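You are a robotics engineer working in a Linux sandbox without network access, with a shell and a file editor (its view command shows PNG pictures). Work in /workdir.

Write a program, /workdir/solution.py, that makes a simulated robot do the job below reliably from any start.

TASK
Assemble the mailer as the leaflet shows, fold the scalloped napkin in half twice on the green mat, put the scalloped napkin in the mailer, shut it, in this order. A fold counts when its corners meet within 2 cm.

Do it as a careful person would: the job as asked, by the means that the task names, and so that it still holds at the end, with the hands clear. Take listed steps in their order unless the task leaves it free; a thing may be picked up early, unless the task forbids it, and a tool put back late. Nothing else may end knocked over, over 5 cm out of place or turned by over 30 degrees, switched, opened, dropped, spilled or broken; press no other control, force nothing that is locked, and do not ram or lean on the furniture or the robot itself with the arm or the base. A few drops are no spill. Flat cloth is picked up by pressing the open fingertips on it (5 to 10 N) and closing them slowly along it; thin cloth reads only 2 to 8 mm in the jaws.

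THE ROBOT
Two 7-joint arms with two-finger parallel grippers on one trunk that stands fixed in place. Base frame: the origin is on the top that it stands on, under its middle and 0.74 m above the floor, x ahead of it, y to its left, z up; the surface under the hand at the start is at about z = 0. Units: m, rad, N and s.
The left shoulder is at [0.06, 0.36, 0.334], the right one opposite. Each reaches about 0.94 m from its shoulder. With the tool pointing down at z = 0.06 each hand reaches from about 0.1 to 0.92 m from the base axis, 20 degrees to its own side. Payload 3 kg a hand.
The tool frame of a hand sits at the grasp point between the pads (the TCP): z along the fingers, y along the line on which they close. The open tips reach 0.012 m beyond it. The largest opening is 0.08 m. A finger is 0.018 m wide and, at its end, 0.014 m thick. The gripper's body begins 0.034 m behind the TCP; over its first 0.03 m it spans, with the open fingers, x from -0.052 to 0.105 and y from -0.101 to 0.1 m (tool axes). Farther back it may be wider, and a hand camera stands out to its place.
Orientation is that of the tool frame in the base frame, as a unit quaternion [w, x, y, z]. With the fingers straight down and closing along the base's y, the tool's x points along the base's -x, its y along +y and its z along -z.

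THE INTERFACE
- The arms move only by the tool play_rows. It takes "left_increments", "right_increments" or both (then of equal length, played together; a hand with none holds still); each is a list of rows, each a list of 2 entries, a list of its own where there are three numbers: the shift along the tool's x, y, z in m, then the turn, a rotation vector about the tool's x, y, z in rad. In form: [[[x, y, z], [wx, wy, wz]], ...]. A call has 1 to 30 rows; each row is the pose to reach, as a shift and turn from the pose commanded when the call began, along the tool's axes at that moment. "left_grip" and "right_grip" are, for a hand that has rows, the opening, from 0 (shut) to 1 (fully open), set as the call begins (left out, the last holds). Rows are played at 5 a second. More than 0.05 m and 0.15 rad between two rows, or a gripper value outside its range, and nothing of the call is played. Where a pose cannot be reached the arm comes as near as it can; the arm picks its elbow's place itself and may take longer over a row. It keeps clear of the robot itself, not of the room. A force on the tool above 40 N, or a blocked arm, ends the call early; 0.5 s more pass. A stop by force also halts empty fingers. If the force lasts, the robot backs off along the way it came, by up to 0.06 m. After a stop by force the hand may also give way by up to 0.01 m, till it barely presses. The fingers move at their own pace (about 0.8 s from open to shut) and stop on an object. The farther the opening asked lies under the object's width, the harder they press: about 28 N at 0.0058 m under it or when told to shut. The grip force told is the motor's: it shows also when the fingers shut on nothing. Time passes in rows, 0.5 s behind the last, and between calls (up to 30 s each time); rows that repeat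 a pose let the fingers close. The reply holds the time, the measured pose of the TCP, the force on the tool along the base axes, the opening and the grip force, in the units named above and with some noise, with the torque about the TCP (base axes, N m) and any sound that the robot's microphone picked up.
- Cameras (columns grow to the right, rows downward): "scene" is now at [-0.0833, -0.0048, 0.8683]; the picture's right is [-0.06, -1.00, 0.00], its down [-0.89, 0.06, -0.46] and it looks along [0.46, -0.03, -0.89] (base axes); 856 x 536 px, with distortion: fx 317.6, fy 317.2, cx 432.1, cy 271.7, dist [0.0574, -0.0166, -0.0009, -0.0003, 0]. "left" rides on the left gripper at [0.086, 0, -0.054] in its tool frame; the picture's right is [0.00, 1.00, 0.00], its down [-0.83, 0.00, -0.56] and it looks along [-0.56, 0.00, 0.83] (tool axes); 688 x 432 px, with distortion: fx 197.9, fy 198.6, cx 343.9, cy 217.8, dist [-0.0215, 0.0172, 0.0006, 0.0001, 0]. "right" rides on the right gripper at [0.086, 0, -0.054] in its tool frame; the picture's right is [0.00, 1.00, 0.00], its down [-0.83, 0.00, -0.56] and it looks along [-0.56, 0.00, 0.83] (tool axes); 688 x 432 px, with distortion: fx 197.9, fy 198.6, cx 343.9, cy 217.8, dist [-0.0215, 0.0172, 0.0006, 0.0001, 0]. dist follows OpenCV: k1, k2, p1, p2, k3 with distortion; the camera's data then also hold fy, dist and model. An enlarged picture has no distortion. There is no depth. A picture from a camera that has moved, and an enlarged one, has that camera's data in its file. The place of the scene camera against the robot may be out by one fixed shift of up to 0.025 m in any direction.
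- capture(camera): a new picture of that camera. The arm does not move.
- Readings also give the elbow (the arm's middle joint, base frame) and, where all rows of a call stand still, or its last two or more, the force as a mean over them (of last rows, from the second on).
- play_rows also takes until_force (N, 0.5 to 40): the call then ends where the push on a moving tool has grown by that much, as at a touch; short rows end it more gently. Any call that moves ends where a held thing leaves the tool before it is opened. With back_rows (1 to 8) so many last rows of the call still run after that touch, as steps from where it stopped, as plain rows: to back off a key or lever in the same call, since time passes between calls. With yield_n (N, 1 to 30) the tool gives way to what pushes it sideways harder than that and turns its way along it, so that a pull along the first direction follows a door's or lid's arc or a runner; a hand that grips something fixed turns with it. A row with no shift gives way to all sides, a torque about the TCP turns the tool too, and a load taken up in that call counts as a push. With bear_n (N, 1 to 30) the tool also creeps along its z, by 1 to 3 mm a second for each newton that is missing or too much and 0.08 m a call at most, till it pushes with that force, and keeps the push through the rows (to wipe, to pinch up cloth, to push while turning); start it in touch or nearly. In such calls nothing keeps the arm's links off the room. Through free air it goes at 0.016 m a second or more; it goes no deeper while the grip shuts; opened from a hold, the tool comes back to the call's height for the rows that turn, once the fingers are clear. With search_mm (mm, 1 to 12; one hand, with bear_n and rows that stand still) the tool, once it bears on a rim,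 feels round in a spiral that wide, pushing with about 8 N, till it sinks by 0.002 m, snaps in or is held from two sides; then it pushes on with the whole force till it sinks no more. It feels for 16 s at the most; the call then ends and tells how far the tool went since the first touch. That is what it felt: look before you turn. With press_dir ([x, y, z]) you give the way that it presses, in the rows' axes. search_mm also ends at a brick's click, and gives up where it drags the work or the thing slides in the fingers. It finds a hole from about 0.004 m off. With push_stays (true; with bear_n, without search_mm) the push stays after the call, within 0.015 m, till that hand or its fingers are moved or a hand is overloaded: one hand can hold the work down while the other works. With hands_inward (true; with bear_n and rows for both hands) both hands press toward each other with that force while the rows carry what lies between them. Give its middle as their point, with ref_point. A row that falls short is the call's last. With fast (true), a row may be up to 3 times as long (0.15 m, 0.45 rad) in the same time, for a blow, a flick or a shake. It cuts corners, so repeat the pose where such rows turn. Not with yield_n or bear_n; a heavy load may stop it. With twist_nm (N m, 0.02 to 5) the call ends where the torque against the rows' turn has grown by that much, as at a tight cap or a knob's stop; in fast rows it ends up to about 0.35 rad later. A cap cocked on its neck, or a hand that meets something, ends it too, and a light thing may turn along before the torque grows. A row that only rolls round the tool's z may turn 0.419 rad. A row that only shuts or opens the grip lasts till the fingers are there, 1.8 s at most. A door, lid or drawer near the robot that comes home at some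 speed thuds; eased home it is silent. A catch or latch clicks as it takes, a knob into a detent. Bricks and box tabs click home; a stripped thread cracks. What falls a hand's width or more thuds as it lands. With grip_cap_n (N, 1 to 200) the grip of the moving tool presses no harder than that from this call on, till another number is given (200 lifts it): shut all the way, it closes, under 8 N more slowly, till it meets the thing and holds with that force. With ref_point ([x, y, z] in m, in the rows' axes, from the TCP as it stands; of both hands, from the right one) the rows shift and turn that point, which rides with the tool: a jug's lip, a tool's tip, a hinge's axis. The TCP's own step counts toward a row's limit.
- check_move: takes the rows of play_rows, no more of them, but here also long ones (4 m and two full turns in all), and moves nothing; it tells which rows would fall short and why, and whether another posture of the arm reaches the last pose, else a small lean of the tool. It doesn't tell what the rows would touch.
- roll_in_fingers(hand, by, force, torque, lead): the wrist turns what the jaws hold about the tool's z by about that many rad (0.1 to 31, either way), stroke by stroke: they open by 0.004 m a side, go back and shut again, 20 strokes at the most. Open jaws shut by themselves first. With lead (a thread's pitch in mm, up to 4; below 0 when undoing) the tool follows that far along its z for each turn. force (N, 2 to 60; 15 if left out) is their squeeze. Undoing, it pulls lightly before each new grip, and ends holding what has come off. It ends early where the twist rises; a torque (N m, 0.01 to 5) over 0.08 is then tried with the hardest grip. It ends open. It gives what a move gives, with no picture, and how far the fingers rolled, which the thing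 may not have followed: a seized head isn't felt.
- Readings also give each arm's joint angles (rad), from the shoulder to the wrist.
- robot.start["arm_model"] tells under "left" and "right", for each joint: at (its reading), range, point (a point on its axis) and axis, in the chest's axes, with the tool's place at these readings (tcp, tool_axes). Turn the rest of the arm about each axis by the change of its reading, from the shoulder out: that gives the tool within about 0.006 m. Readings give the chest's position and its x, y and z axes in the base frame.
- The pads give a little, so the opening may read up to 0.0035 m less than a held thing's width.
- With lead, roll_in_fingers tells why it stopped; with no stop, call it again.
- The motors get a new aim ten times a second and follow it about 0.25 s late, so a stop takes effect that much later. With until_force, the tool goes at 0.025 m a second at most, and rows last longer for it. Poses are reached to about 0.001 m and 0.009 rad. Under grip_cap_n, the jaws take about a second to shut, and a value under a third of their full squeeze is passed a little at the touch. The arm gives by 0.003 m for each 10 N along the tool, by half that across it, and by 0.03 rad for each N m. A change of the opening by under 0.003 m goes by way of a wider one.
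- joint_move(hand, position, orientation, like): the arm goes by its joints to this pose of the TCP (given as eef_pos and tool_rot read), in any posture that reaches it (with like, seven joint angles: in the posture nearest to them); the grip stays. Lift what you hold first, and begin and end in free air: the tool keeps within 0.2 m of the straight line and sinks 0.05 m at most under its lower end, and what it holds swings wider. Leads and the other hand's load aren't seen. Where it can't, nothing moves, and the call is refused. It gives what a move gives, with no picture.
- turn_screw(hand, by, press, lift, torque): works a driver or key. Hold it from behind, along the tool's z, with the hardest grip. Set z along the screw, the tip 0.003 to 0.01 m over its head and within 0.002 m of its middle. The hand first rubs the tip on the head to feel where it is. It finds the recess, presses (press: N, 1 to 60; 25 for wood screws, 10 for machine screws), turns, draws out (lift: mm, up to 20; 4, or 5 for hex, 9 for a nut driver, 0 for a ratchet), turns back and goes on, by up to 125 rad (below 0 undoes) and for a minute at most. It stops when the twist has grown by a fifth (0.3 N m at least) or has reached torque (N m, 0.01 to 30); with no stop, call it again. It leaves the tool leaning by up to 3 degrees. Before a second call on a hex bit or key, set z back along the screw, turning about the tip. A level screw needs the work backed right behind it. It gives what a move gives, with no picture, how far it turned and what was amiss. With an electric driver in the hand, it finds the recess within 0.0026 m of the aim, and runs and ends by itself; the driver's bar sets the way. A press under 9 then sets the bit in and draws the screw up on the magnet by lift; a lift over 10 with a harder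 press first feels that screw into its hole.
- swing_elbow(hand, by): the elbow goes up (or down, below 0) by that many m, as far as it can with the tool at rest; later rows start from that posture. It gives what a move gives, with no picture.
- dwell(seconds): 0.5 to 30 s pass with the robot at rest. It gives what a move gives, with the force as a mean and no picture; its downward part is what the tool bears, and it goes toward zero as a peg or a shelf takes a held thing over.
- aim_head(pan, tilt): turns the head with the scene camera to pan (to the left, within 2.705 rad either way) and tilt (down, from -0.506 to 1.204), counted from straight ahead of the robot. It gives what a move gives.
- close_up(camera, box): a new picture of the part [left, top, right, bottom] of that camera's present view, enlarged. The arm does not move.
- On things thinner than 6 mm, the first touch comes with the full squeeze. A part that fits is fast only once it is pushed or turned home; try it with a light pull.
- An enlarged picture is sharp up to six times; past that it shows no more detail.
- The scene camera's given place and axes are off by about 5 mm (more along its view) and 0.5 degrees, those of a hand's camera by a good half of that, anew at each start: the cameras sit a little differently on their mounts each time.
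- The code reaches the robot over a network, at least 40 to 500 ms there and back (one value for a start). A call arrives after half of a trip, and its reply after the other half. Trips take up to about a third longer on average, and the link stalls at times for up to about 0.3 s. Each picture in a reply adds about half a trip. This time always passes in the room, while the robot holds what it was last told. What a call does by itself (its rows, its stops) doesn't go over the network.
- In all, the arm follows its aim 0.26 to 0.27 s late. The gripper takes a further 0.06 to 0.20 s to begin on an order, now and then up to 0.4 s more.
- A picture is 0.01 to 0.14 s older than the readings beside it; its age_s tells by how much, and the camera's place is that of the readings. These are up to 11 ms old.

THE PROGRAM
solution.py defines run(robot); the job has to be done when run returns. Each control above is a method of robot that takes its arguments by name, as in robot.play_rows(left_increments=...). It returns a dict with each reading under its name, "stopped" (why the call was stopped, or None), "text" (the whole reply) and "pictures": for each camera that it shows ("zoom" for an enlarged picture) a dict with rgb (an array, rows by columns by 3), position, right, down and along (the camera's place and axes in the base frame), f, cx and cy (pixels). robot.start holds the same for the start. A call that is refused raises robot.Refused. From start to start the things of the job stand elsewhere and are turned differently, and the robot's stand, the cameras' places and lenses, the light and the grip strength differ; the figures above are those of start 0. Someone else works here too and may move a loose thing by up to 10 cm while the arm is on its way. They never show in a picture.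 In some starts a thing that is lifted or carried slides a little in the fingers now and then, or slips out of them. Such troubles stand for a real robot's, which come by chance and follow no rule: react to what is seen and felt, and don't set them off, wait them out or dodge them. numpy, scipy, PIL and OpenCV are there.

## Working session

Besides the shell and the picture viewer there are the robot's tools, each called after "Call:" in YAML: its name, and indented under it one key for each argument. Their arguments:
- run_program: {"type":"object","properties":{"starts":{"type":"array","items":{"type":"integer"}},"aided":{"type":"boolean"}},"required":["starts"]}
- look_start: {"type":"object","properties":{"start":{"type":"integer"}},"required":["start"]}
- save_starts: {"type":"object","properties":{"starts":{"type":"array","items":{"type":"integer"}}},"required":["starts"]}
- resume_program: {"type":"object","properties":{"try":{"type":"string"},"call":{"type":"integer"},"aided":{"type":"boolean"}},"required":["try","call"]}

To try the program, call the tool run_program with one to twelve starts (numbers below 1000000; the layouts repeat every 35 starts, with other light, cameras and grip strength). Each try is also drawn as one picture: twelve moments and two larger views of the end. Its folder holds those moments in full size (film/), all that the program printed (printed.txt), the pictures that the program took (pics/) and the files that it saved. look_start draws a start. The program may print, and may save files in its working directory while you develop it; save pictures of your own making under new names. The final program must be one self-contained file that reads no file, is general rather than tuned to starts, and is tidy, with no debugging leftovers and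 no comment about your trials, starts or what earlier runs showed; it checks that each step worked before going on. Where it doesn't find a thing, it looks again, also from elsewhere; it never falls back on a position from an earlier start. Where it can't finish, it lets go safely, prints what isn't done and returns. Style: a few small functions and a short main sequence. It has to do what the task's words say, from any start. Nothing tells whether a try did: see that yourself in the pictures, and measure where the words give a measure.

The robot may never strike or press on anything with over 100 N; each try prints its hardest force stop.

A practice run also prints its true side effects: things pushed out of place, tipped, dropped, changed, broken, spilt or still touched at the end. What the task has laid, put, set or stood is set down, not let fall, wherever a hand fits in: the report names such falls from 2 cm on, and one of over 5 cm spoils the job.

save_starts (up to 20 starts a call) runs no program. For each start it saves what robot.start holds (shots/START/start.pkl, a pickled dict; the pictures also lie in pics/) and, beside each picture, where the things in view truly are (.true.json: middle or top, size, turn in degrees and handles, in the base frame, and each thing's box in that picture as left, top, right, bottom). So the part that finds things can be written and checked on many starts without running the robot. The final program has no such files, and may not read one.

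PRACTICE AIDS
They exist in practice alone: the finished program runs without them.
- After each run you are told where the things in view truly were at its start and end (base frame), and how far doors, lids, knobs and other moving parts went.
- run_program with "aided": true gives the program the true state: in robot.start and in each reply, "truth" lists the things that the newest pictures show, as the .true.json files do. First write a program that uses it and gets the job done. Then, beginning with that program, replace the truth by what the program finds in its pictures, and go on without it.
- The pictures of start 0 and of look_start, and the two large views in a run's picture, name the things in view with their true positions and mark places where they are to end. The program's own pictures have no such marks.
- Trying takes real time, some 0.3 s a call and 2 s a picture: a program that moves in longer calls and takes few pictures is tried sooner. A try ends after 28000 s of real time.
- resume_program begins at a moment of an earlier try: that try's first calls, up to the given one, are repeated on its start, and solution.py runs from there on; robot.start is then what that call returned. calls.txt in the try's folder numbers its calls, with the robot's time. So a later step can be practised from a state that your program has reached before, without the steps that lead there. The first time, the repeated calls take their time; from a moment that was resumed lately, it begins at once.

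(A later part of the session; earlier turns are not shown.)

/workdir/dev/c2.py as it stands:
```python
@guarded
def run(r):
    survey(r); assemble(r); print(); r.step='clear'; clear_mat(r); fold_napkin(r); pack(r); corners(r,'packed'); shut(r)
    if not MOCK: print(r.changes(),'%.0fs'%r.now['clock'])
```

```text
start 127: the program ran to its end; ended at 674 s after 704 calls; force stops 3, the hardest at 40 N; side effects: none; picture: runs/072_start127/film.png
truly, at the start (base frame, m): mailer middle [0.241, -0.179, 0.002], turned -144.0 degrees; scalloped napkin middle [0.366, 0.279, 0.003], its own corners [[0.237, 0.401, 0.004], [0.243, 0.156, 0.004], [0.49, 0.161, 0.004], [0.484, 0.405, 0.004]], 100% lying open; green mat top [0.37, 0.28, 0.003], turned -90.0 degrees; mailer inside top [0.244, -0.182, 0.003], turned -144.0 degrees; mailer leaflet middle [0.637, 0.284, 0.133], turned -89.0 degrees; mailer left back ear middle [0.414, -0.188, 0.002], turned to 0.0 degrees (shut 90.0, open 0.0); mailer left lid wing middle [0.458, -0.299, 0.002], turned to 0.0 degrees (shut 90.0, open 0.0); mailer left inner wall middle [0.384, -0.075, 0.002], turned to 0.0 degrees (shut 90.0, open 0.0); mailer left wall top middle [0.362, -0.091, 0.002], turned to 0.0 degrees (shut 90.0, open 0.0); mailer left outer wall middle [0.34, -0.107, 0.002], turned to 0.0 degrees (shut 90.0, open 0.0); mailer back wall middle [0.306, -0.268, 0.002], turned to -0.0 degrees (shut 90.0, open 0.0); mailer lid middle [0.371, -0.356, 0.002], turned to 0.0 degrees (shut 90.0, open 0.0); round seal middle [0.437, 0.575, 0.05], turned -90.0 degrees; mailer left front ear middle [0.285, -0.012, 0.002], turned to -0.0 degrees (shut 90.0, open 0.0); seal block middle [0.465, 0.575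, 0.025], turned -90.0 degrees; mailer tuck flap middle [0.433, -0.441, 0.002], turned to 0.0 degrees (shut 90.0, open 0.0)
truly, at the end (base frame, m): mailer middle [0.311, -0.116, 0.002], turned -174.0 degrees; scalloped napkin middle [0.366, 0.279, 0.003], its own corners [[0.237, 0.401, 0.004], [0.243, 0.156, 0.004], [0.49, 0.161, 0.004], [0.484, 0.405, 0.004]], 100% lying open; mailer inside top [0.311, -0.12, 0.003], turned -174.0 degrees; mailer front wall middle [0.298, -0.007, 0.002], turned to 1.1 degrees (shut 90.0, open 0.0); mailer back wall middle [0.323, -0.226, 0.002], turned to -0.0 degrees (shut 90.0, open 0.0); mailer left front ear middle [0.431, 0.008, 0.002], turned to 0.2 degrees (shut 90.0, open 0.0); mailer right outer wall middle [0.189, -0.13, 0.002], turned to 0.5 degrees (shut 90.0, open 0.0); mailer left outer wall middle [0.432, -0.102, 0.002], turned to 0.5 degrees (shut 90.0, open 0.0); mailer right front ear middle [0.165, -0.023, 0.002], turned to 0.5 degrees (shut 90.0, open 0.0); mailer right back ear middle [0.19, -0.24, 0.002], turned to 0.3 degrees (shut 90.0, open 0.0); mailer left back ear middle [0.456, -0.21, 0.002], turned to 0.2 degrees (shut 90.0, open 0.0); mailer right wall top middle [0.162, -0.133, 0.002], turned to -0.0 degrees (shut 90.0, open 0.0); mailer left wall top middle [0.46, -0.099, 0.002], turned to -0.0 degrees (shut 90.0, open 0.0); mailer right inner wall middle [0.135, -0.136, 0.002], turned to -0.0 degrees (shut 90.0, open 0.0); mailer lid middle [0.335, -0.334, 0.002], turned to 0.0 degrees (shut 90.0, open 0.0); mailer left inner wall middle [0.486, -0.096, 0.002], turned to -0.0 degrees (shut 90.0, open 0.0)
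truly, parts that move: mailer left back ear turns from 90 (shut) to 0 (open) degrees: 0 at the start, 0 to 1 on the way, 0.2 at the end; mailer left lid wing turns from 90 (shut) to 0 (open) degrees: 0 at the start, 0 to 0.1 on the way, 0.1 at the end; mailer left inner wall turns from 90 (shut) to 0 (open) degrees: 0 at the start, 0 to 0 on the way, -0 at the end; mailer left wall top turns from 90 (shut) to 0 (open) degrees: 0 at the start, 0 to 0 on the way, -0 at the end; mailer left outer wall turns from 90 (shut) to 0 (open) degrees: 0 at the start, 0 to 0.6 on the way, 0.5 at the end; mailer back wall turns from 90 (shut) to 0 (open) degrees: -0 at the start, -0 to 5 on the way, -0 at the end; mailer lid turns from 90 (shut) to 0 (open) degrees: 0 at the start, 0 to 0.1 on the way, 0 at the end; mailer left front ear turns from 90 (shut) to 0 (open) degrees: -0 at the start, -0.4 to 0.7 on the way, 0.2 at the end
mat err [1. 1.] leaflet [-6.  2.] skew [-19.455  10.119  -1.397] 26s
raise the front wall: a move was stopped: stopped in row 4 (left hand): the force on the tool passed its limit at 40 N (the readings are from after the stop); the commanded pose is now the measured one
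raise_front_[418,676] 
FAILED raise the front wall
stops #39 carry_blank:17 #41 carry_blank:17 #496 carry_blank:17

start 129: the program ran to its end; ended at 930 s after 609 calls; force stops 1, the hardest at 40 N; side effects: none; picture: runs/072_start129/film.png
truly, at the start (base frame, m): mailer middle [0.261, -0.328, 0.002], turned -156.0 degrees; scalloped napkin middle [0.366, 0.029, 0.003], its own corners [[0.238, 0.151, 0.004], [0.244, -0.094, 0.004], [0.49, -0.089, 0.004], [0.484, 0.155, 0.004]], 100% lying open; green mat top [0.37, 0.03, 0.003], turned -90.0 degrees; mailer inside top [0.263, -0.332, 0.003], turned -156.0 degrees; mailer leaflet middle [0.648, 0.084, 0.133], turned -89.0 degrees; mailer left lid wing middle [0.449, -0.49, 0.002], turned to 0.0 degrees (shut 90.0, open 0.0); mailer lid middle [0.352, -0.528, 0.002], turned to 0.0 degrees (shut 90.0, open 0.0); mailer left back ear middle [0.428, -0.373, 0.002], turned to 0.0 degrees (shut 90.0, open 0.0); mailer tuck flap middle [0.395, -0.624, 0.002], turned to 0.0 degrees (shut 90.0, open 0.0); mailer back wall middle [0.307, -0.429, 0.002], turned to -0.0 degrees (shut 90.0, open 0.0); mailer left inner wall middle [0.422, -0.255, 0.002], turned to 0.0 degrees (shut 90.0, open 0.0); mailer left front ear middle [0.338, -0.174, 0.002], turned to -0.0 degrees (shut 90.0, open 0.0); mailer left wall top middle [0.397, -0.267, 0.002], turned to 0.0 degrees (shut 90.0, open 0.0); mailer right lid wing middle [0.259, -0.576, 0.002], turned to 0.0 degrees (shut 90.0, open 0.0); mailer left outer wall middle [0.373, -0.278, 0.002], turned to 0.0 degrees (shut 90.0, open 0.0)
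truly, at the end (base frame, m): mailer middle [0.372, -0.26, 0.002], turned -79.0 degrees; green mat top [0.37, 0.03, 0.003], turned -90.0 degrees; mailer inside top [0.376, -0.259, 0.003], turned -79.0 degrees; round seal middle [0.437, 0.325, 0.05], turned -90.0 degrees; seal block middle [0.465, 0.325, 0.025], turned -90.0 degrees; mailer right wall top middle [0.39, -0.353, 0.05], turned to 79.7 degrees (shut 90.0, open 0.0); teal hemmed napkin middle [0.294, 0.336, 0.002], its own corners [[0.229, 0.393, 0.001], [0.228, 0.388, 0.002], [0.233, 0.389, 0.003], [0.234, 0.391, 0.003]], 27% lying open; mailer right outer wall middle [0.391, -0.357, 0.026], turned to 89.5 degrees (shut 90.0, open 0.0); mailer right lid wing middle [0.386, -0.346, 0.03], turned to 88.6 degrees (shut 90.0, open 0.0); mailer right inner wall middle [0.389, -0.35, 0.027], turned to 99.3 degrees (shut 90.0, open 0.0); mailer right front ear middle [0.341, -0.363, 0.028], turned to 89.8 degrees (shut 90.0, open 0.0); purple hemmed napkin middle [0.454, 0.481, 0.002], its own corners [[0.391, 0.541, 0.001], [0.39, 0.535, 0.002], [0.395, 0.536, 0.003], [0.396, 0.538, 0.003]], 27% lying open; mailer lid middle [0.374, -0.26, 0.048], turned to 92.2 degrees (shut 90.0, open 0.0); green hemmed napkin middle [0.289, 0.496, 0.002], its own corners [[0.231, 0.56, 0.001], [0.229, 0.554, 0.002], [0.234, 0.555, 0.003], [0.235, 0.557, 0.003]], 27% lying open; mailer tuck flap middle [0.29, -0.276, 0.025], turned to 86.6 degrees (shut 90.0, open 0.0); mailer front wall middle [0.285, -0.277, 0.025], turned to 84.9 degrees (shut 90.0, open 0.0)
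truly, parts that move: mailer left lid wing turns from 90 (shut) to 0 (open) degrees: 0 at the start, 0 to 105.2 on the way, 88.6 at the end; mailer lid turns from 90 (shut) to 0 (open) degrees: 0 at the start, -0.8 to 92.2 on the way, 92.2 at the end; mailer left back ear turns from 90 (shut) to 0 (open) degrees: 0 at the start, -5 to 162.2 on the way, 89.7 at the end; mailer tuck flap turns from 90 (shut) to 0 (open) degrees: 0 at the start, 0 to 98.9 on the way, 86.6 at the end; mailer back wall turns from 90 (shut) to 0 (open) degrees: -0 at the start, -0 to 137.9 on the way, 89 at the end; mailer left inner wall turns from 90 (shut) to 0 (open) degrees: 0 at the start, 0 to 109.8 on the way, 99.9 at the end; mailer left front ear turns from 90 (shut) to 0 (open) degrees: -0 at the start, -0.1 to 154.9 on the way, 89.7 at the end; mailer left wall top turns from 90 (shut) to 0 (open) degrees: 0 at the start, -0.2 to 98.7 on the way, 79.1 at the end
mat err [ 1. -1.] leaflet [-17.   2.] skew [10.777 -6.651  1.338] 24s
raise_front_[67] raise_back_w[104] crease_back_[130] fold_ears[164] fold_ears[199] close_side[224] close_side[268] fold_wing[299] fold_wing[342] fold_tuck[365] 
#405 size[249,248] spread[3,2] yaw2  span 348 c0 rw1.7 lw1.6 #443 size[122,251] spread[2,4] yaw-1  span 247 c1 rw7.0 c1 rw2.7 #487 R [[90,-122,22],[99,-121,4],[96,-127,5],[91,-130,12]] span 20
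#505 size[122,136] spread[4,7] yaw-9 [[-3,2],[3,10],[1,4],[-3,-1]] span 13 #507 size[121,136] spread[3,7] yaw-9 [[-3,2],[3,10],[1,4],[-3,-1]] span 13 c0 r!w3.2 white 0.59 of 1.00 #541 packed [[121,-477,10],[126,-481,4],[126,-480,5],[114,-476,9]] span 14
shut_lid[565] RESCUE43  930s
stops #37 carry_blank:14 #524 gather:9

start 131: the program ran to its end; ended at 1333 s after 684 calls; force stops 3, the hardest at 40 N; side effects: none; picture: runs/072_start131/film.png
truly, at the start (base frame, m): mailer middle [0.448, -0.249, 0.002], turned 131.0 degrees; scalloped napkin middle [0.316, 0.129, 0.003], its own corners [[0.188, 0.25, 0.004], [0.193, 0.006, 0.004], [0.44, 0.01, 0.004], [0.434, 0.255, 0.004]], 100% lying open; green mat top [0.32, 0.13, 0.003], turned -90.0 degrees; mailer inside top [0.445, -0.251, 0.003], turned 131.0 degrees; mailer leaflet middle [0.593, 0.17, 0.133], turned -88.0 degrees; mailer back wall middle [0.365, -0.322, 0.002], turned to -0.0 degrees (shut 90.0, open 0.0); mailer left outer wall middle [0.529, -0.341, 0.002], turned to 0.0 degrees (shut 90.0, open 0.0); mailer left wall top middle [0.547, -0.361, 0.002], turned to 0.0 degrees (shut 90.0, open 0.0); mailer left back ear middle [0.454, -0.421, 0.002], turned to 0.0 degrees (shut 90.0, open 0.0); mailer front wall middle [0.531, -0.176, 0.002], turned to 0.0 degrees (shut 90.0, open 0.0); mailer right front ear middle [0.442, -0.076, 0.002], turned to -0.0 degrees (shut 90.0, open 0.0); mailer left inner wall middle [0.564, -0.381, 0.002], turned to 0.0 degrees (shut 90.0, open 0.0); mailer right outer wall middle [0.367, -0.157, 0.002], turned to 0.0 degrees (shut 90.0, open 0.0); mailer left front ear middle [0.618, -0.277, 0.002], turned to -0.0 degrees (shut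 90.0, open 0.0); mailer right back ear middle [0.277, -0.22, 0.002], turned to 0.0 degrees (shut 90.0, open 0.0); mailer right wall top middle [0.349, -0.136, 0.002], turned to 0.0 degrees (shut 90.0, open 0.0)
truly, at the end (base frame, m): mailer middle [0.342, -0.189, 0.002], turned -81.0 degrees; green mat top [0.32, 0.13, 0.003], turned -90.0 degrees; mailer inside top [0.346, -0.188, 0.003], turned -81.0 degrees; round seal middle [0.387, 0.425, 0.05], turned -90.0 degrees; seal block middle [0.415, 0.425, 0.025], turned -90.0 degrees; mailer right wall top middle [0.357, -0.283, 0.05], turned to 80.4 degrees (shut 90.0, open 0.0); mailer right outer wall middle [0.357, -0.286, 0.026], turned to 89.5 degrees (shut 90.0, open 0.0); mailer right lid wing middle [0.352, -0.276, 0.03], turned to 88.6 degrees (shut 90.0, open 0.0); mailer right inner wall middle [0.356, -0.279, 0.027], turned to 98.6 degrees (shut 90.0, open 0.0); mailer right front ear middle [0.308, -0.291, 0.028], turned to 89.7 degrees (shut 90.0, open 0.0); teal hemmed napkin middle [0.245, 0.435, 0.002], its own corners [[0.179, 0.493, 0.001], [0.178, 0.488, 0.002], [0.183, 0.488, 0.003], [0.184, 0.491, 0.003]], 27% lying open; purple hemmed napkin middle [0.405, 0.58, 0.002], its own corners [[0.341, 0.641, 0.001], [0.34, 0.635, 0.002], [0.345, 0.636, 0.003], [0.346, 0.638, 0.003]], 27% lying open; mailer lid middle [0.343, -0.189, 0.048], turned to 90.8 degrees (shut 90.0, open 0.0); mailer back wall middle [0.427, -0.175, 0.026], turned to 90.4 degrees (shut 90.0, open 0.0); green hemmed napkin middle [0.24, 0.596, 0.002], its own corners [[0.181, 0.66, 0.001], [0.179, 0.654, 0.002], [0.184, 0.655, 0.003], [0.185, 0.657, 0.003]], 27% lying open; mailer leaflet middle [0.593, 0.17, 0.133],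 turned -88.0 degrees
truly, parts that move: mailer back wall turns from 90 (shut) to 0 (open) degrees: -0 at the start, -0 to 138 on the way, 90.4 at the end; mailer left outer wall turns from 90 (shut) to 0 (open) degrees: 0 at the start, 0 to 94.1 on the way, 89.5 at the end; mailer left wall top turns from 90 (shut) to 0 (open) degrees: 0 at the start, 0 to 98.1 on the way, 81.8 at the end; mailer left back ear turns from 90 (shut) to 0 (open) degrees: 0 at the start, -1.1 to 160.2 on the way, 89.7 at the end; mailer front wall turns from 90 (shut) to 0 (open) degrees: 0 at the start, -0.1 to 102.6 on the way, 84.9 at the end; mailer right front ear turns from 90 (shut) to 0 (open) degrees: -0 at the start, -0.2 to 155.3 on the way, 89.7 at the end; mailer left inner wall turns from 90 (shut) to 0 (open) degrees: 0 at the start, 0 to 111.6 on the way, 97.3 at the end; mailer right outer wall turns from 90 (shut) to 0 (open) degrees: 0 at the start, -0.1 to 91.4 on the way, 89.5 at the end
mat err [1. 1.] leaflet [-12.   0.] skew [20.193 11.579 -4.082] 33s
raise_front_[105] raise_back_w[151] crease_back_[201] fold_ears[243] fold_ears[285] close_side[310] close_side[362] fold_wing[402] fold_wing[442] fold_tuck[465] 
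#494 size[247,246] spread[1,1] yaw1  span 348 c0 rw1.4 lw1.5 #541 size[121,252] spread[2,10] yaw-1  span 248 c0 rw2.7 #563 R [[89,-128,21],[100,-126,4],[99,-124,5],[82,-138,13]] span 23
#580 size[127,132] spread[2,0] yaw-5 [[0,2],[5,11],[3,13],[-11,-6]] span 24 #582 size[126,131] spread[1,-1] yaw-4 [[0,2],[5,11],[4,13],[-11,-6]] span 24 c0 rw3.3 white 0.61 of 1.00 #614 packed [[198,-511,10],[207,-510,4],[206,-508,5],[183,-508,10]] span 25
shut_lid[638]  1331s
stops #36 carry_blank:12 #91 carry_blank:17 #385 close_side:33

start 138: the program ran to its end; ended at 989 s after 605 calls; force stops 0; side effects: none; picture: runs/072_start138/film.png
truly, at the start (base frame, m): mailer middle [0.234, -0.224, 0.002], turned -68.0 degrees; scalloped napkin middle [0.366, 0.179, 0.003], its own corners [[0.237, 0.301, 0.004], [0.243, 0.056, 0.004], [0.49, 0.061, 0.004], [0.484, 0.305, 0.004]], 100% lying open; green mat top [0.37, 0.18, 0.003], turned -90.0 degrees; mailer inside top [0.238, -0.222, 0.003], turned -68.0 degrees; mailer leaflet middle [0.634, 0.182, 0.133], turned -86.0 degrees; mailer right lid wing middle [0.482, -0.235, 0.002], turned to 0.0 degrees (shut 90.0, open 0.0); mailer lid middle [0.437, -0.14, 0.002], turned to 0.0 degrees (shut 90.0, open 0.0); mailer tuck flap middle [0.534, -0.1, 0.002], turned to 0.0 degrees (shut 90.0, open 0.0); mailer right back ear middle [0.386, -0.306, 0.002], turned to 0.0 degrees (shut 90.0, open 0.0); mailer back wall middle [0.336, -0.182, 0.002], turned to -0.0 degrees (shut 90.0, open 0.0); mailer left lid wing middle [0.402, -0.042, 0.002], turned to 0.0 degrees (shut 90.0, open 0.0); round seal middle [0.437, 0.475, 0.05], turned -90.0 degrees; seal block middle [0.465, 0.475, 0.025], turned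 -90.0 degrees; mailer right outer wall middle [0.281, -0.337, 0.002], turned to 0.0 degrees (shut 90.0, open 0.0); mailer left back ear middle [0.284, -0.059, 0.002], turned to 0.0 degrees (shut 90.0, open 0.0); mailer right wall top middle [0.291, -0.362, 0.002], turned to 0.0 degrees (shut 90.0, open 0.0)
truly, at the end (base frame, m): mailer middle [0.374, -0.166, 0.002], turned -82.0 degrees; green mat top [0.37, 0.18, 0.003], turned -90.0 degrees; mailer inside top [0.378, -0.165, 0.003], turned -82.0 degrees; round seal middle [0.437, 0.475, 0.05], turned -90.0 degrees; mailer right wall top middle [0.388, -0.26, 0.05], turned to 80.4 degrees (shut 90.0, open 0.0); seal block middle [0.465, 0.475, 0.025], turned -90.0 degrees; mailer right outer wall middle [0.389, -0.263, 0.026], turned to 89.5 degrees (shut 90.0, open 0.0); mailer right lid wing middle [0.382, -0.253, 0.03], turned to 88.6 degrees (shut 90.0, open 0.0); mailer right inner wall middle [0.388, -0.256, 0.027], turned to 98.7 degrees (shut 90.0, open 0.0); mailer right front ear middle [0.339, -0.267, 0.028], turned to 89.8 degrees (shut 90.0, open 0.0); teal hemmed napkin middle [0.294, 0.486, 0.002], its own corners [[0.229, 0.543, 0.001], [0.228, 0.538, 0.002], [0.233, 0.539, 0.003], [0.234, 0.541, 0.003]], 27% lying open; mailer lid middle [0.375, -0.166, 0.047], turned to 89.9 degrees (shut 90.0, open 0.0); mailer back wall middle [0.459, -0.153, 0.026], turned to 91.5 degrees (shut 90.0, open 0.0); purple hemmed napkin middle [0.454, 0.631, 0.002], its own corners [[0.391, 0.691, 0.001], [0.39, 0.685, 0.002], [0.395, 0.686, 0.003], [0.395, 0.688, 0.003]], 27% lying open; mailer tuck flap middle [0.291, -0.179, 0.025], turned to 89.4 degrees (shut 90.0, open 0.0); mailer front wall middle [0.287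, -0.179, 0.025], turned to 84.9 degrees (shut 90.0, open 0.0)
truly, parts that move: mailer right lid wing turns from 90 (shut) to 0 (open) degrees: 0 at the start, -0.8 to 104.6 on the way, 88.6 at the end; mailer lid turns from 90 (shut) to 0 (open) degrees: 0 at the start, -1.8 to 89.9 on the way, 89.9 at the end; mailer tuck flap turns from 90 (shut) to 0 (open) degrees: 0 at the start, 0 to 99.6 on the way, 89.4 at the end; mailer right back ear turns from 90 (shut) to 0 (open) degrees: 0 at the start, -5.4 to 159.1 on the way, 89.7 at the end; mailer back wall turns from 90 (shut) to 0 (open) degrees: -0 at the start, -0 to 138.1 on the way, 91.5 at the end; mailer left lid wing turns from 90 (shut) to 0 (open) degrees: 0 at the start, -0.3 to 105.4 on the way, 88.6 at the end; mailer right outer wall turns from 90 (shut) to 0 (open) degrees: 0 at the start, -0.6 to 91.4 on the way, 89.5 at the end; mailer left back ear turns from 90 (shut) to 0 (open) degrees: 0 at the start, -1 to 160.1 on the way, 89.7 at the end
mat err [1. 1.] leaflet [-3.  0.] skew [10.989 -8.944 17.16 ] 28s
raise_front_[70] raise_back_w[108] crease_back_[152] fold_ears[194] fold_ears[236] close_side[260] close_side[308] fold_wing[348] fold_wing[379] fold_tuck[396] 
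#425 size[249,247] spread[2,2] yaw2  span 349 c0 rw1.8 lw1.6 #464 size[125,248] spread[2,2] yaw1  span 245 c0 rw3.0 #487 R [[94,-124,19],[99,-130,4],[100,-136,5],[100,-132,12]] span 19
#505 size[129,134] spread[8,10] yaw-6 [[-3,8],[-3,4],[-2,-2],[-2,1]] span 10 #507 size[129,134] spread[8,11] yaw-7 [[-4,7],[-4,3],[-3,-3],[-3,0]] span 10 c0 rw3.6 white 0.56 of 1.00 #540 packed [[178,-567,11],[166,-576,4],[168,-578,5],[173,-575,8]] span 17
shut_lid[563]  988s
stops

start 139: the program ran to its end; ended at 1192 s after 739 calls; force stops 3, the hardest at 40 N; side effects: none; picture: runs/072_start139/film.png
truly, at the start (base frame, m): mailer middle [0.459, -0.265, 0.002], turned 118.0 degrees; scalloped napkin middle [0.316, 0.129, 0.003], its own corners [[0.187, 0.251, 0.004], [0.193, 0.006, 0.004], [0.44, 0.011, 0.004], [0.434, 0.255, 0.004]], 100% lying open; green mat top [0.32, 0.13, 0.003], turned -90.0 degrees; mailer inside top [0.456, -0.267, 0.003], turned 118.0 degrees; mailer leaflet middle [0.583, 0.151, 0.133], turned -87.0 degrees; mailer front wall middle [0.556, -0.212, 0.002], turned to 0.0 degrees (shut 90.0, open 0.0); mailer left outer wall middle [0.518, -0.373, 0.002], turned to 0.0 degrees (shut 90.0, open 0.0); mailer left front ear middle [0.619, -0.33, 0.002], turned to -0.0 degrees (shut 90.0, open 0.0); mailer left wall top middle [0.531, -0.397, 0.002], turned to 0.0 degrees (shut 90.0, open 0.0); mailer left inner wall middle [0.544, -0.42, 0.002], turned to 0.0 degrees (shut 90.0, open 0.0); mailer back wall middle [0.362, -0.318, 0.002], turned to -0.0 degrees (shut 90.0, open 0.0); mailer left back ear middle [0.427, -0.435, 0.002], turned to 0.0 degrees (shut 90.0, open 0.0); mailer right outer wall middle [0.401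, -0.157, 0.002], turned to 0.0 degrees (shut 90.0, open 0.0); mailer right front ear middle [0.492, -0.095, 0.002], turned to -0.0 degrees (shut 90.0, open 0.0); mailer right wall top middle [0.388, -0.133, 0.002], turned to 0.0 degrees (shut 90.0, open 0.0); mailer right inner wall middle [0.375, -0.109, 0.002], turned to 0.0 degrees (shut 90.0, open 0.0)
truly, at the end (base frame, m): mailer middle [0.343, -0.22, 0.002], turned -79.0 degrees; green mat top [0.32, 0.13, 0.003], turned -90.0 degrees; mailer inside top [0.347, -0.22, 0.003], turned -79.0 degrees; round seal middle [0.387, 0.425, 0.05], turned -90.0 degrees; mailer right wall top middle [0.361, -0.314, 0.05], turned to 80.1 degrees (shut 90.0, open 0.0); seal block middle [0.415, 0.425, 0.025], turned -90.0 degrees; mailer right outer wall middle [0.362, -0.317, 0.026], turned to 89.5 degrees (shut 90.0, open 0.0); mailer right lid wing middle [0.357, -0.307, 0.03], turned to 88.6 degrees (shut 90.0, open 0.0); mailer right inner wall middle [0.361, -0.31, 0.027], turned to 98.9 degrees (shut 90.0, open 0.0); mailer right front ear middle [0.312, -0.323, 0.028], turned to 89.8 degrees (shut 90.0, open 0.0); mailer lid middle [0.345, -0.22, 0.048], turned to 91.7 degrees (shut 90.0, open 0.0); teal hemmed napkin middle [0.244, 0.436, 0.002], its own corners [[0.179, 0.493, 0.001], [0.178, 0.488, 0.002], [0.183, 0.489, 0.003], [0.184, 0.491, 0.003]], 27% lying open; purple hemmed napkin middle [0.404, 0.581, 0.002], its own corners [[0.341, 0.641, 0.001], [0.34, 0.635, 0.002], [0.345, 0.636, 0.003], [0.345, 0.638, 0.003]], 27% lying open; mailer back wall middle [0.428, -0.204, 0.026], turned to 89.4 degrees (shut 90.0, open 0.0); mailer tuck flap middle [0.262, -0.236, 0.025], turned to 87.2 degrees (shut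 90.0, open 0.0); mailer front wall middle [0.256, -0.237, 0.025], turned to 84.9 degrees (shut 90.0, open 0.0)
truly, parts that move: mailer front wall turns from 90 (shut) to 0 (open) degrees: 0 at the start, 0 to 102.1 on the way, 84.9 at the end; mailer left outer wall turns from 90 (shut) to 0 (open) degrees: 0 at the start, -0.1 to 94 on the way, 89.5 at the end; mailer left front ear turns from 90 (shut) to 0 (open) degrees: -0 at the start, -0 to 157.4 on the way, 89.7 at the end; mailer left wall top turns from 90 (shut) to 0 (open) degrees: 0 at the start, -1.3 to 98 on the way, 79.6 at the end; mailer left inner wall turns from 90 (shut) to 0 (open) degrees: 0 at the start, -0.9 to 110.2 on the way, 99.4 at the end; mailer back wall turns from 90 (shut) to 0 (open) degrees: -0 at the start, -0 to 138.2 on the way, 89.4 at the end; mailer left back ear turns from 90 (shut) to 0 (open) degrees: 0 at the start, -1 to 162.2 on the way, 89.7 at the end; mailer right outer wall turns from 90 (shut) to 0 (open) degrees: 0 at the start, -0.5 to 91.4 on the way, 89.5 at the end
mat err [-1.  1.] leaflet [ -4. -95.] skew [  5.137 -14.056  21.819] 29s
raise_front_[143] raise_back_w[195] crease_back_[247] fold_ears[293] fold_ears[335] close_side[360] RESCUE35 close_side[399] fold_wing[437] fold_wing[468] fold_tuck[491] 
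#520 size[249,248] spread[3,2] yaw2  span 349 c0 r!w1.5 lw1.4 #571 size[119,253] spread[2,7] yaw0  span 252 c0 rw2.8 #592 R [[91,-138,15],[100,-135,4],[94,-144,5],[97,-139,10]] span 15
#610 size[128,138] spread[3,0] yaw-3 [[-3,-1],[1,6],[-4,-3],[-1,1]] span 10 #612 size[128,138] spread[3,-1] yaw-2 [[-4,-2],[0,5],[-5,-4],[-2,0]] span 10 c1 rw7.5 white 0.61 of 1.00 #644 packed [[205,-538,10],[210,-535,4],[198,-537,5],[207,-537,8]] span 12
shut the lid: a move was stopped: stopped (right hand): the force on the tool passed its limit at 40 N (the readings are from after the stop); the commanded pose is now the measured one
RESCUE54 shut_lid[692]  1192s
stops #40 carry_blank:17 #539 gather:10 #662 stand_clear:11
```

```bash
cd /workdir && wc -l src/*.py dev/aid.py dev/c2.py && ls runs | tail -15
```

```text
   364 src/box.py
    66 src/card.py
   221 src/core.py
   211 src/main.py
   141 src/napkin.py
   392 src/plan.py
   449 src/see.py
   157 dev/aid.py
     4 dev/c2.py
  2005 total
Runs 022/023: finger 1 corner lift works (8deg, or 15mm with base tilting), but handover to finger 2 dropped the edge twice.
Run 024: gait WORKS when preload is kept (total stiffness only ~2.3N/mm since the blank gives with the holder) -> use 3mm preload.
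Run 025 (dev/gait_ok.py): front wall to 92deg OK with gait. Yield ~0.27Nm (6N at edge) from 17deg. Springs back 92 -> 48 (no time dependence).
071_start6
071_start7
071_start8
072_start108
072_start109
072_start111
072_start116
072_start118
072_start119
072_start125
072_start127
072_start129
072_start131
072_start138
072_start139
```

```bash
cd /workdir && cat src/core.py
```

```text
import re

import cv2
import numpy as np
from scipy.linalg import block_diag
from scipy.spatial.transform import Rotation

HANDS = ('left', 'right')
UP, ACROSS = np.array([0., 0., 1.]), np.array([1., 0., 0.])
TIP = 0.0124          # finger ends beyond the TCP
HALF = 0.0085         # half the width of a finger
THICK = 0.0133        # thickness of a finger end
CARD = 0.003
GIVE = np.array([0.00015, 0.00015, 0.0003])     # how far an arm yields to a newton


class Failed(Exception):
    """A step that could not be completed."""


# ---------------------------------------------------------------- geometry

def vec(*values):
    return np.array(values, float)


def sin(degrees):
    return np.sin(np.radians(degrees))


def cos(degrees):
    return np.cos(np.radians(degrees))


def wrap(degrees):
    return (degrees + 180) % 360 - 180


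def heading(v):
    return np.degrees(np.arctan2(v[1], v[0]))


def shift(x=0., y=0., z=0.):
    pose = np.eye(4)
    pose[:3, 3] = x, y, z
    return pose


def spin(axis, degrees, about=(0, 0, 0)):
    pose = np.eye(4)
    pose[:3, :3] = Rotation.from_rotvec(np.radians(degrees) * vec(*axis)).as_matrix()
    pose[:3, 3] = about - pose[:3, :3] @ about
    return pose


def flat(x, y, yaw):
    return shift(x, y) @ spin(UP, yaw)


def apply(pose, points):
    return np.asarray(points, float) @ pose[:3, :3].T + pose[:3, 3]


def tool(at, facing, lean=0., toward=0., point=(0, 0, 0), nod=0.):
    """Pose of a hand that has `point` (tool axes, from between the finger ends) at `at`.

    `facing` is the direction of its camera side; the wrist leans by `nod` that way and by `lean` to `toward`.
    """
    turn = spin((-sin(toward), cos(toward), 0), lean) @ spin(UP, facing) @ spin((0, 1, 0), nod)
    return shift(*at) @ turn @ np.diag([1., -1, -1, 1]) @ shift(-point[0], -point[1], -point[2] - TIP)


def mirror(pose, side):
    """The same hand pose for the other side of the y axis, when `side` is -1."""
    return np.diag([side, 1, 1, 1.]) @ pose @ np.diag([1, side, 1, 1.])


def between(a, b, t):
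    pose = np.eye(4)
    turn = Rotation.from_matrix(a[:3, :3].T @ b[:3, :3]).as_rotvec()
    pose[:3, :3] = a[:3, :3] @ Rotation.from_rotvec(turn * t).as_matrix()
    pose[:3, 3] = a[:3, 3] + t * (b[:3, 3] - a[:3, 3])
    return pose


def gap(a, b):
    turn = Rotation.from_matrix(a[:3, :3].T @ b[:3, :3]).magnitude()
    return np.linalg.norm(a[:3, 3] - b[:3, 3]), turn


# ---------------------------------------------------------------- moving the arms

class Rig:
    """The robot, with the pose that each hand was last told to take."""

    def __init__(self, robot):
        self.robot = robot
        self.now = robot.start
        self.aim = {hand: self.pose(hand) for hand in HANDS}
        self.arms = {hand: Arm(robot.start, hand) for hand in HANDS}
        self.overview, self.skew, self.sure = robot.start['pictures']['scene'], np.zeros((3, 6)), camera_doubt()
        self.box, self.folds, self.seen = None, dict.fromkeys(PANELS, 0.), dict.fromkeys(PANELS, 0.)
        self.holder, self.clicks, self.clicked, self.packed, self.keep_off = None, 0, set(), False, 0.

    def call(self, control, **arguments):
        try:
            reply = getattr(self.robot, control)(**arguments)
        except self.robot.Refused as refusal:
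            raise Failed('%s was refused: %s' % (control, refusal))
        if 'left_eef_pos' in reply:
            self.now = reply
        self.clicks += any(line.startswith('heard') and 'click' in line for line in reply['text'].splitlines())
        return reply

    def pose(self, hand):
        w, x, y, z = self.now[hand + '_tool_rot']
        pose = shift(*self.now[hand + '_eef_pos'])
        pose[:3, :3] = Rotation.from_quat([x, y, z, w]).as_matrix()
        return pose

    def force(self, hand):
        return vec(*self.now[hand + '_ft_force'])

    def width(self, hand):
        return self.now[hand + '_gripper_width']

    def rows(self, paths, speed=0.24, rate=0.74):
        """The lists of poses in `paths`, filled in to five a second."""
        paths = {hand: [self.aim[hand]] + list(path) for hand, path in paths.items()}
        rows = {hand: [] for hand in paths}
        for i in range(max(map(len, paths.values())) - 1):
            legs = {hand: (path[min(i, len(path) - 1)], path[min(i + 1, len(path) - 1)])
                    for hand, path in paths.items()}
            seconds = max(max(far / speed, turn / rate) for far, turn in (gap(*leg) for leg in legs.values()))
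            count = max(1, int(np.ceil(5 * seconds - 0.01)))
            for hand, leg in legs.items():
                rows[hand] += [between(*leg, k / count) for k in range(1, count + 1)]
        return rows

    def send(self, rows, grip, options):
        """One call of up to 30 rows; returns how many were played, or None if it was stopped."""
        arguments = dict(options)
        for hand, poses in rows.items():
            steps = [np.linalg.inv(self.aim[hand]) @ pose for pose in poses[:30]]
            arguments[hand + '_increments'] = [
                [step[:3, 3].tolist(), Rotation.from_matrix(step[:3, :3]).as_rotvec().tolist()] for step in steps]
            if hand in grip:
                arguments[hand + '_grip'] = float(np.clip(grip[hand] / 0.08, 0, 1))
        reply = self.call('play_rows', **arguments)
        if reply['stopped']:
            self.aim = {hand: self.pose(hand) for hand in HANDS}
            return None
        short = dict(re.findall(r'(left|right) hand out of reach\D*(\d+)', reply['text']))
        played = min([len(steps), *map(int, short.values())])
        for hand, poses in rows.items():
            self.aim[hand] = self.pose(hand) if 'bear_n' in options else poses[played - 1]
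            if hand in short:
                self.settle(hand)
        return played

    def move(self, paths, speed=0.2, rate=0.7, rest=0, grip=None, folding=(), **options):
        """Lead the hands through their lists of poses together, going on after a short row or a passing jolt.

        `grip` maps hands to openings, `folding` creases to the angles that the move leaves them at.
        """
        self.folds.update(folding)
        rows = {hand: poses + poses[-1:] * rest for hand, poses in self.rows(paths, speed, rate).items()}
        jolted = False
        for _ in range(max(map(len, rows.values())) // 30 + 6):
            count, before = max(map(len, rows.values())), dict(self.aim)
            if not count:
                break
            played = self.send(rows, grip or {}, options)
            if played is None:
                if jolted:
                    raise Failed('a move was stopped: %s' % self.now['stopped'])
                played, jolted = int(np.argmin([sum(np.dot(gap(self.aim[hand], rows[hand][i]), (1, 0.1))
                                                    for hand in rows) for i in range(min(count, 30))])), True
                back = {hand: [rows[hand][played] if hand in rows else before[hand]] for hand in HANDS}
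                if self.send(self.rows(back, 0.03, 0.3), {}, {}) is None:
                    raise Failed('a move was stopped: %s' % self.now['stopped'])
            else:
                grip = None
            rows = self.rows({hand: poses[played:] for hand, poses in rows.items()})

    def jog(self, hand, pose, rows, grip=None):
        """A small step in contact; tells whether it ran to its end."""
        return self.send(self.rows({hand: [pose] * rows}), {} if grip is None else {hand: grip}, {}) is not None

    def settle(self, hand):
        """Take the aim of a hand at rest from its readings, which clears what has crept in."""
        self.aim[hand] = shift(*-GIVE * self.force(hand)) @ self.pose(hand)

    def swing_to(self, hand, goal):
        """Go by the joints to the posture `goal`, or lead the hand along that way if the robot sees none."""
        poses = self.arms[hand].forward(np.linspace(self.now[hand + '_joint angles'], goal, 8)[1:])[0]
        turn = np.roll(Rotation.from_matrix(poses[-1, :3, :3]).as_quat(), 1)
        try:
            reply = self.call('joint_move', hand=hand, position=poses[-1, :3, 3].tolist(), orientation=turn.tolist(),
                              like=goal.tolist())
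        except Failed:
            return self.go(hand, *poses, speed=0.15, rate=0.6)
        self.aim[hand] = self.pose(hand)
        if reply['stopped']:
            raise Failed('a move was stopped: %s' % reply['stopped'])

    def go(self, hand, *poses, grip=None, **options):
        self.move({hand: poses}, grip=None if grip is None else {hand: grip}, **options)

    def set_grip(self, hand, opening, rest=4):
        self.go(hand, self.aim[hand], grip=opening, rest=rest)

    def grasp(self, hand, what):
        self.set_grip(hand, 0)
        if not 0.001 < self.width(hand) < 0.008:
            raise Failed('the %s hand did not get hold of %s' % (hand, what))

    def press(self, hand, touching, newtons):
        """From just above, come down to the pose `touching` and keep a push there."""
        self.go(hand, shift(z=0.004) @ touching, speed=0.08)
        self.go(hand, shift(z=-0.0005 * newtons) @ touching, speed=0.01, rest=1)
```

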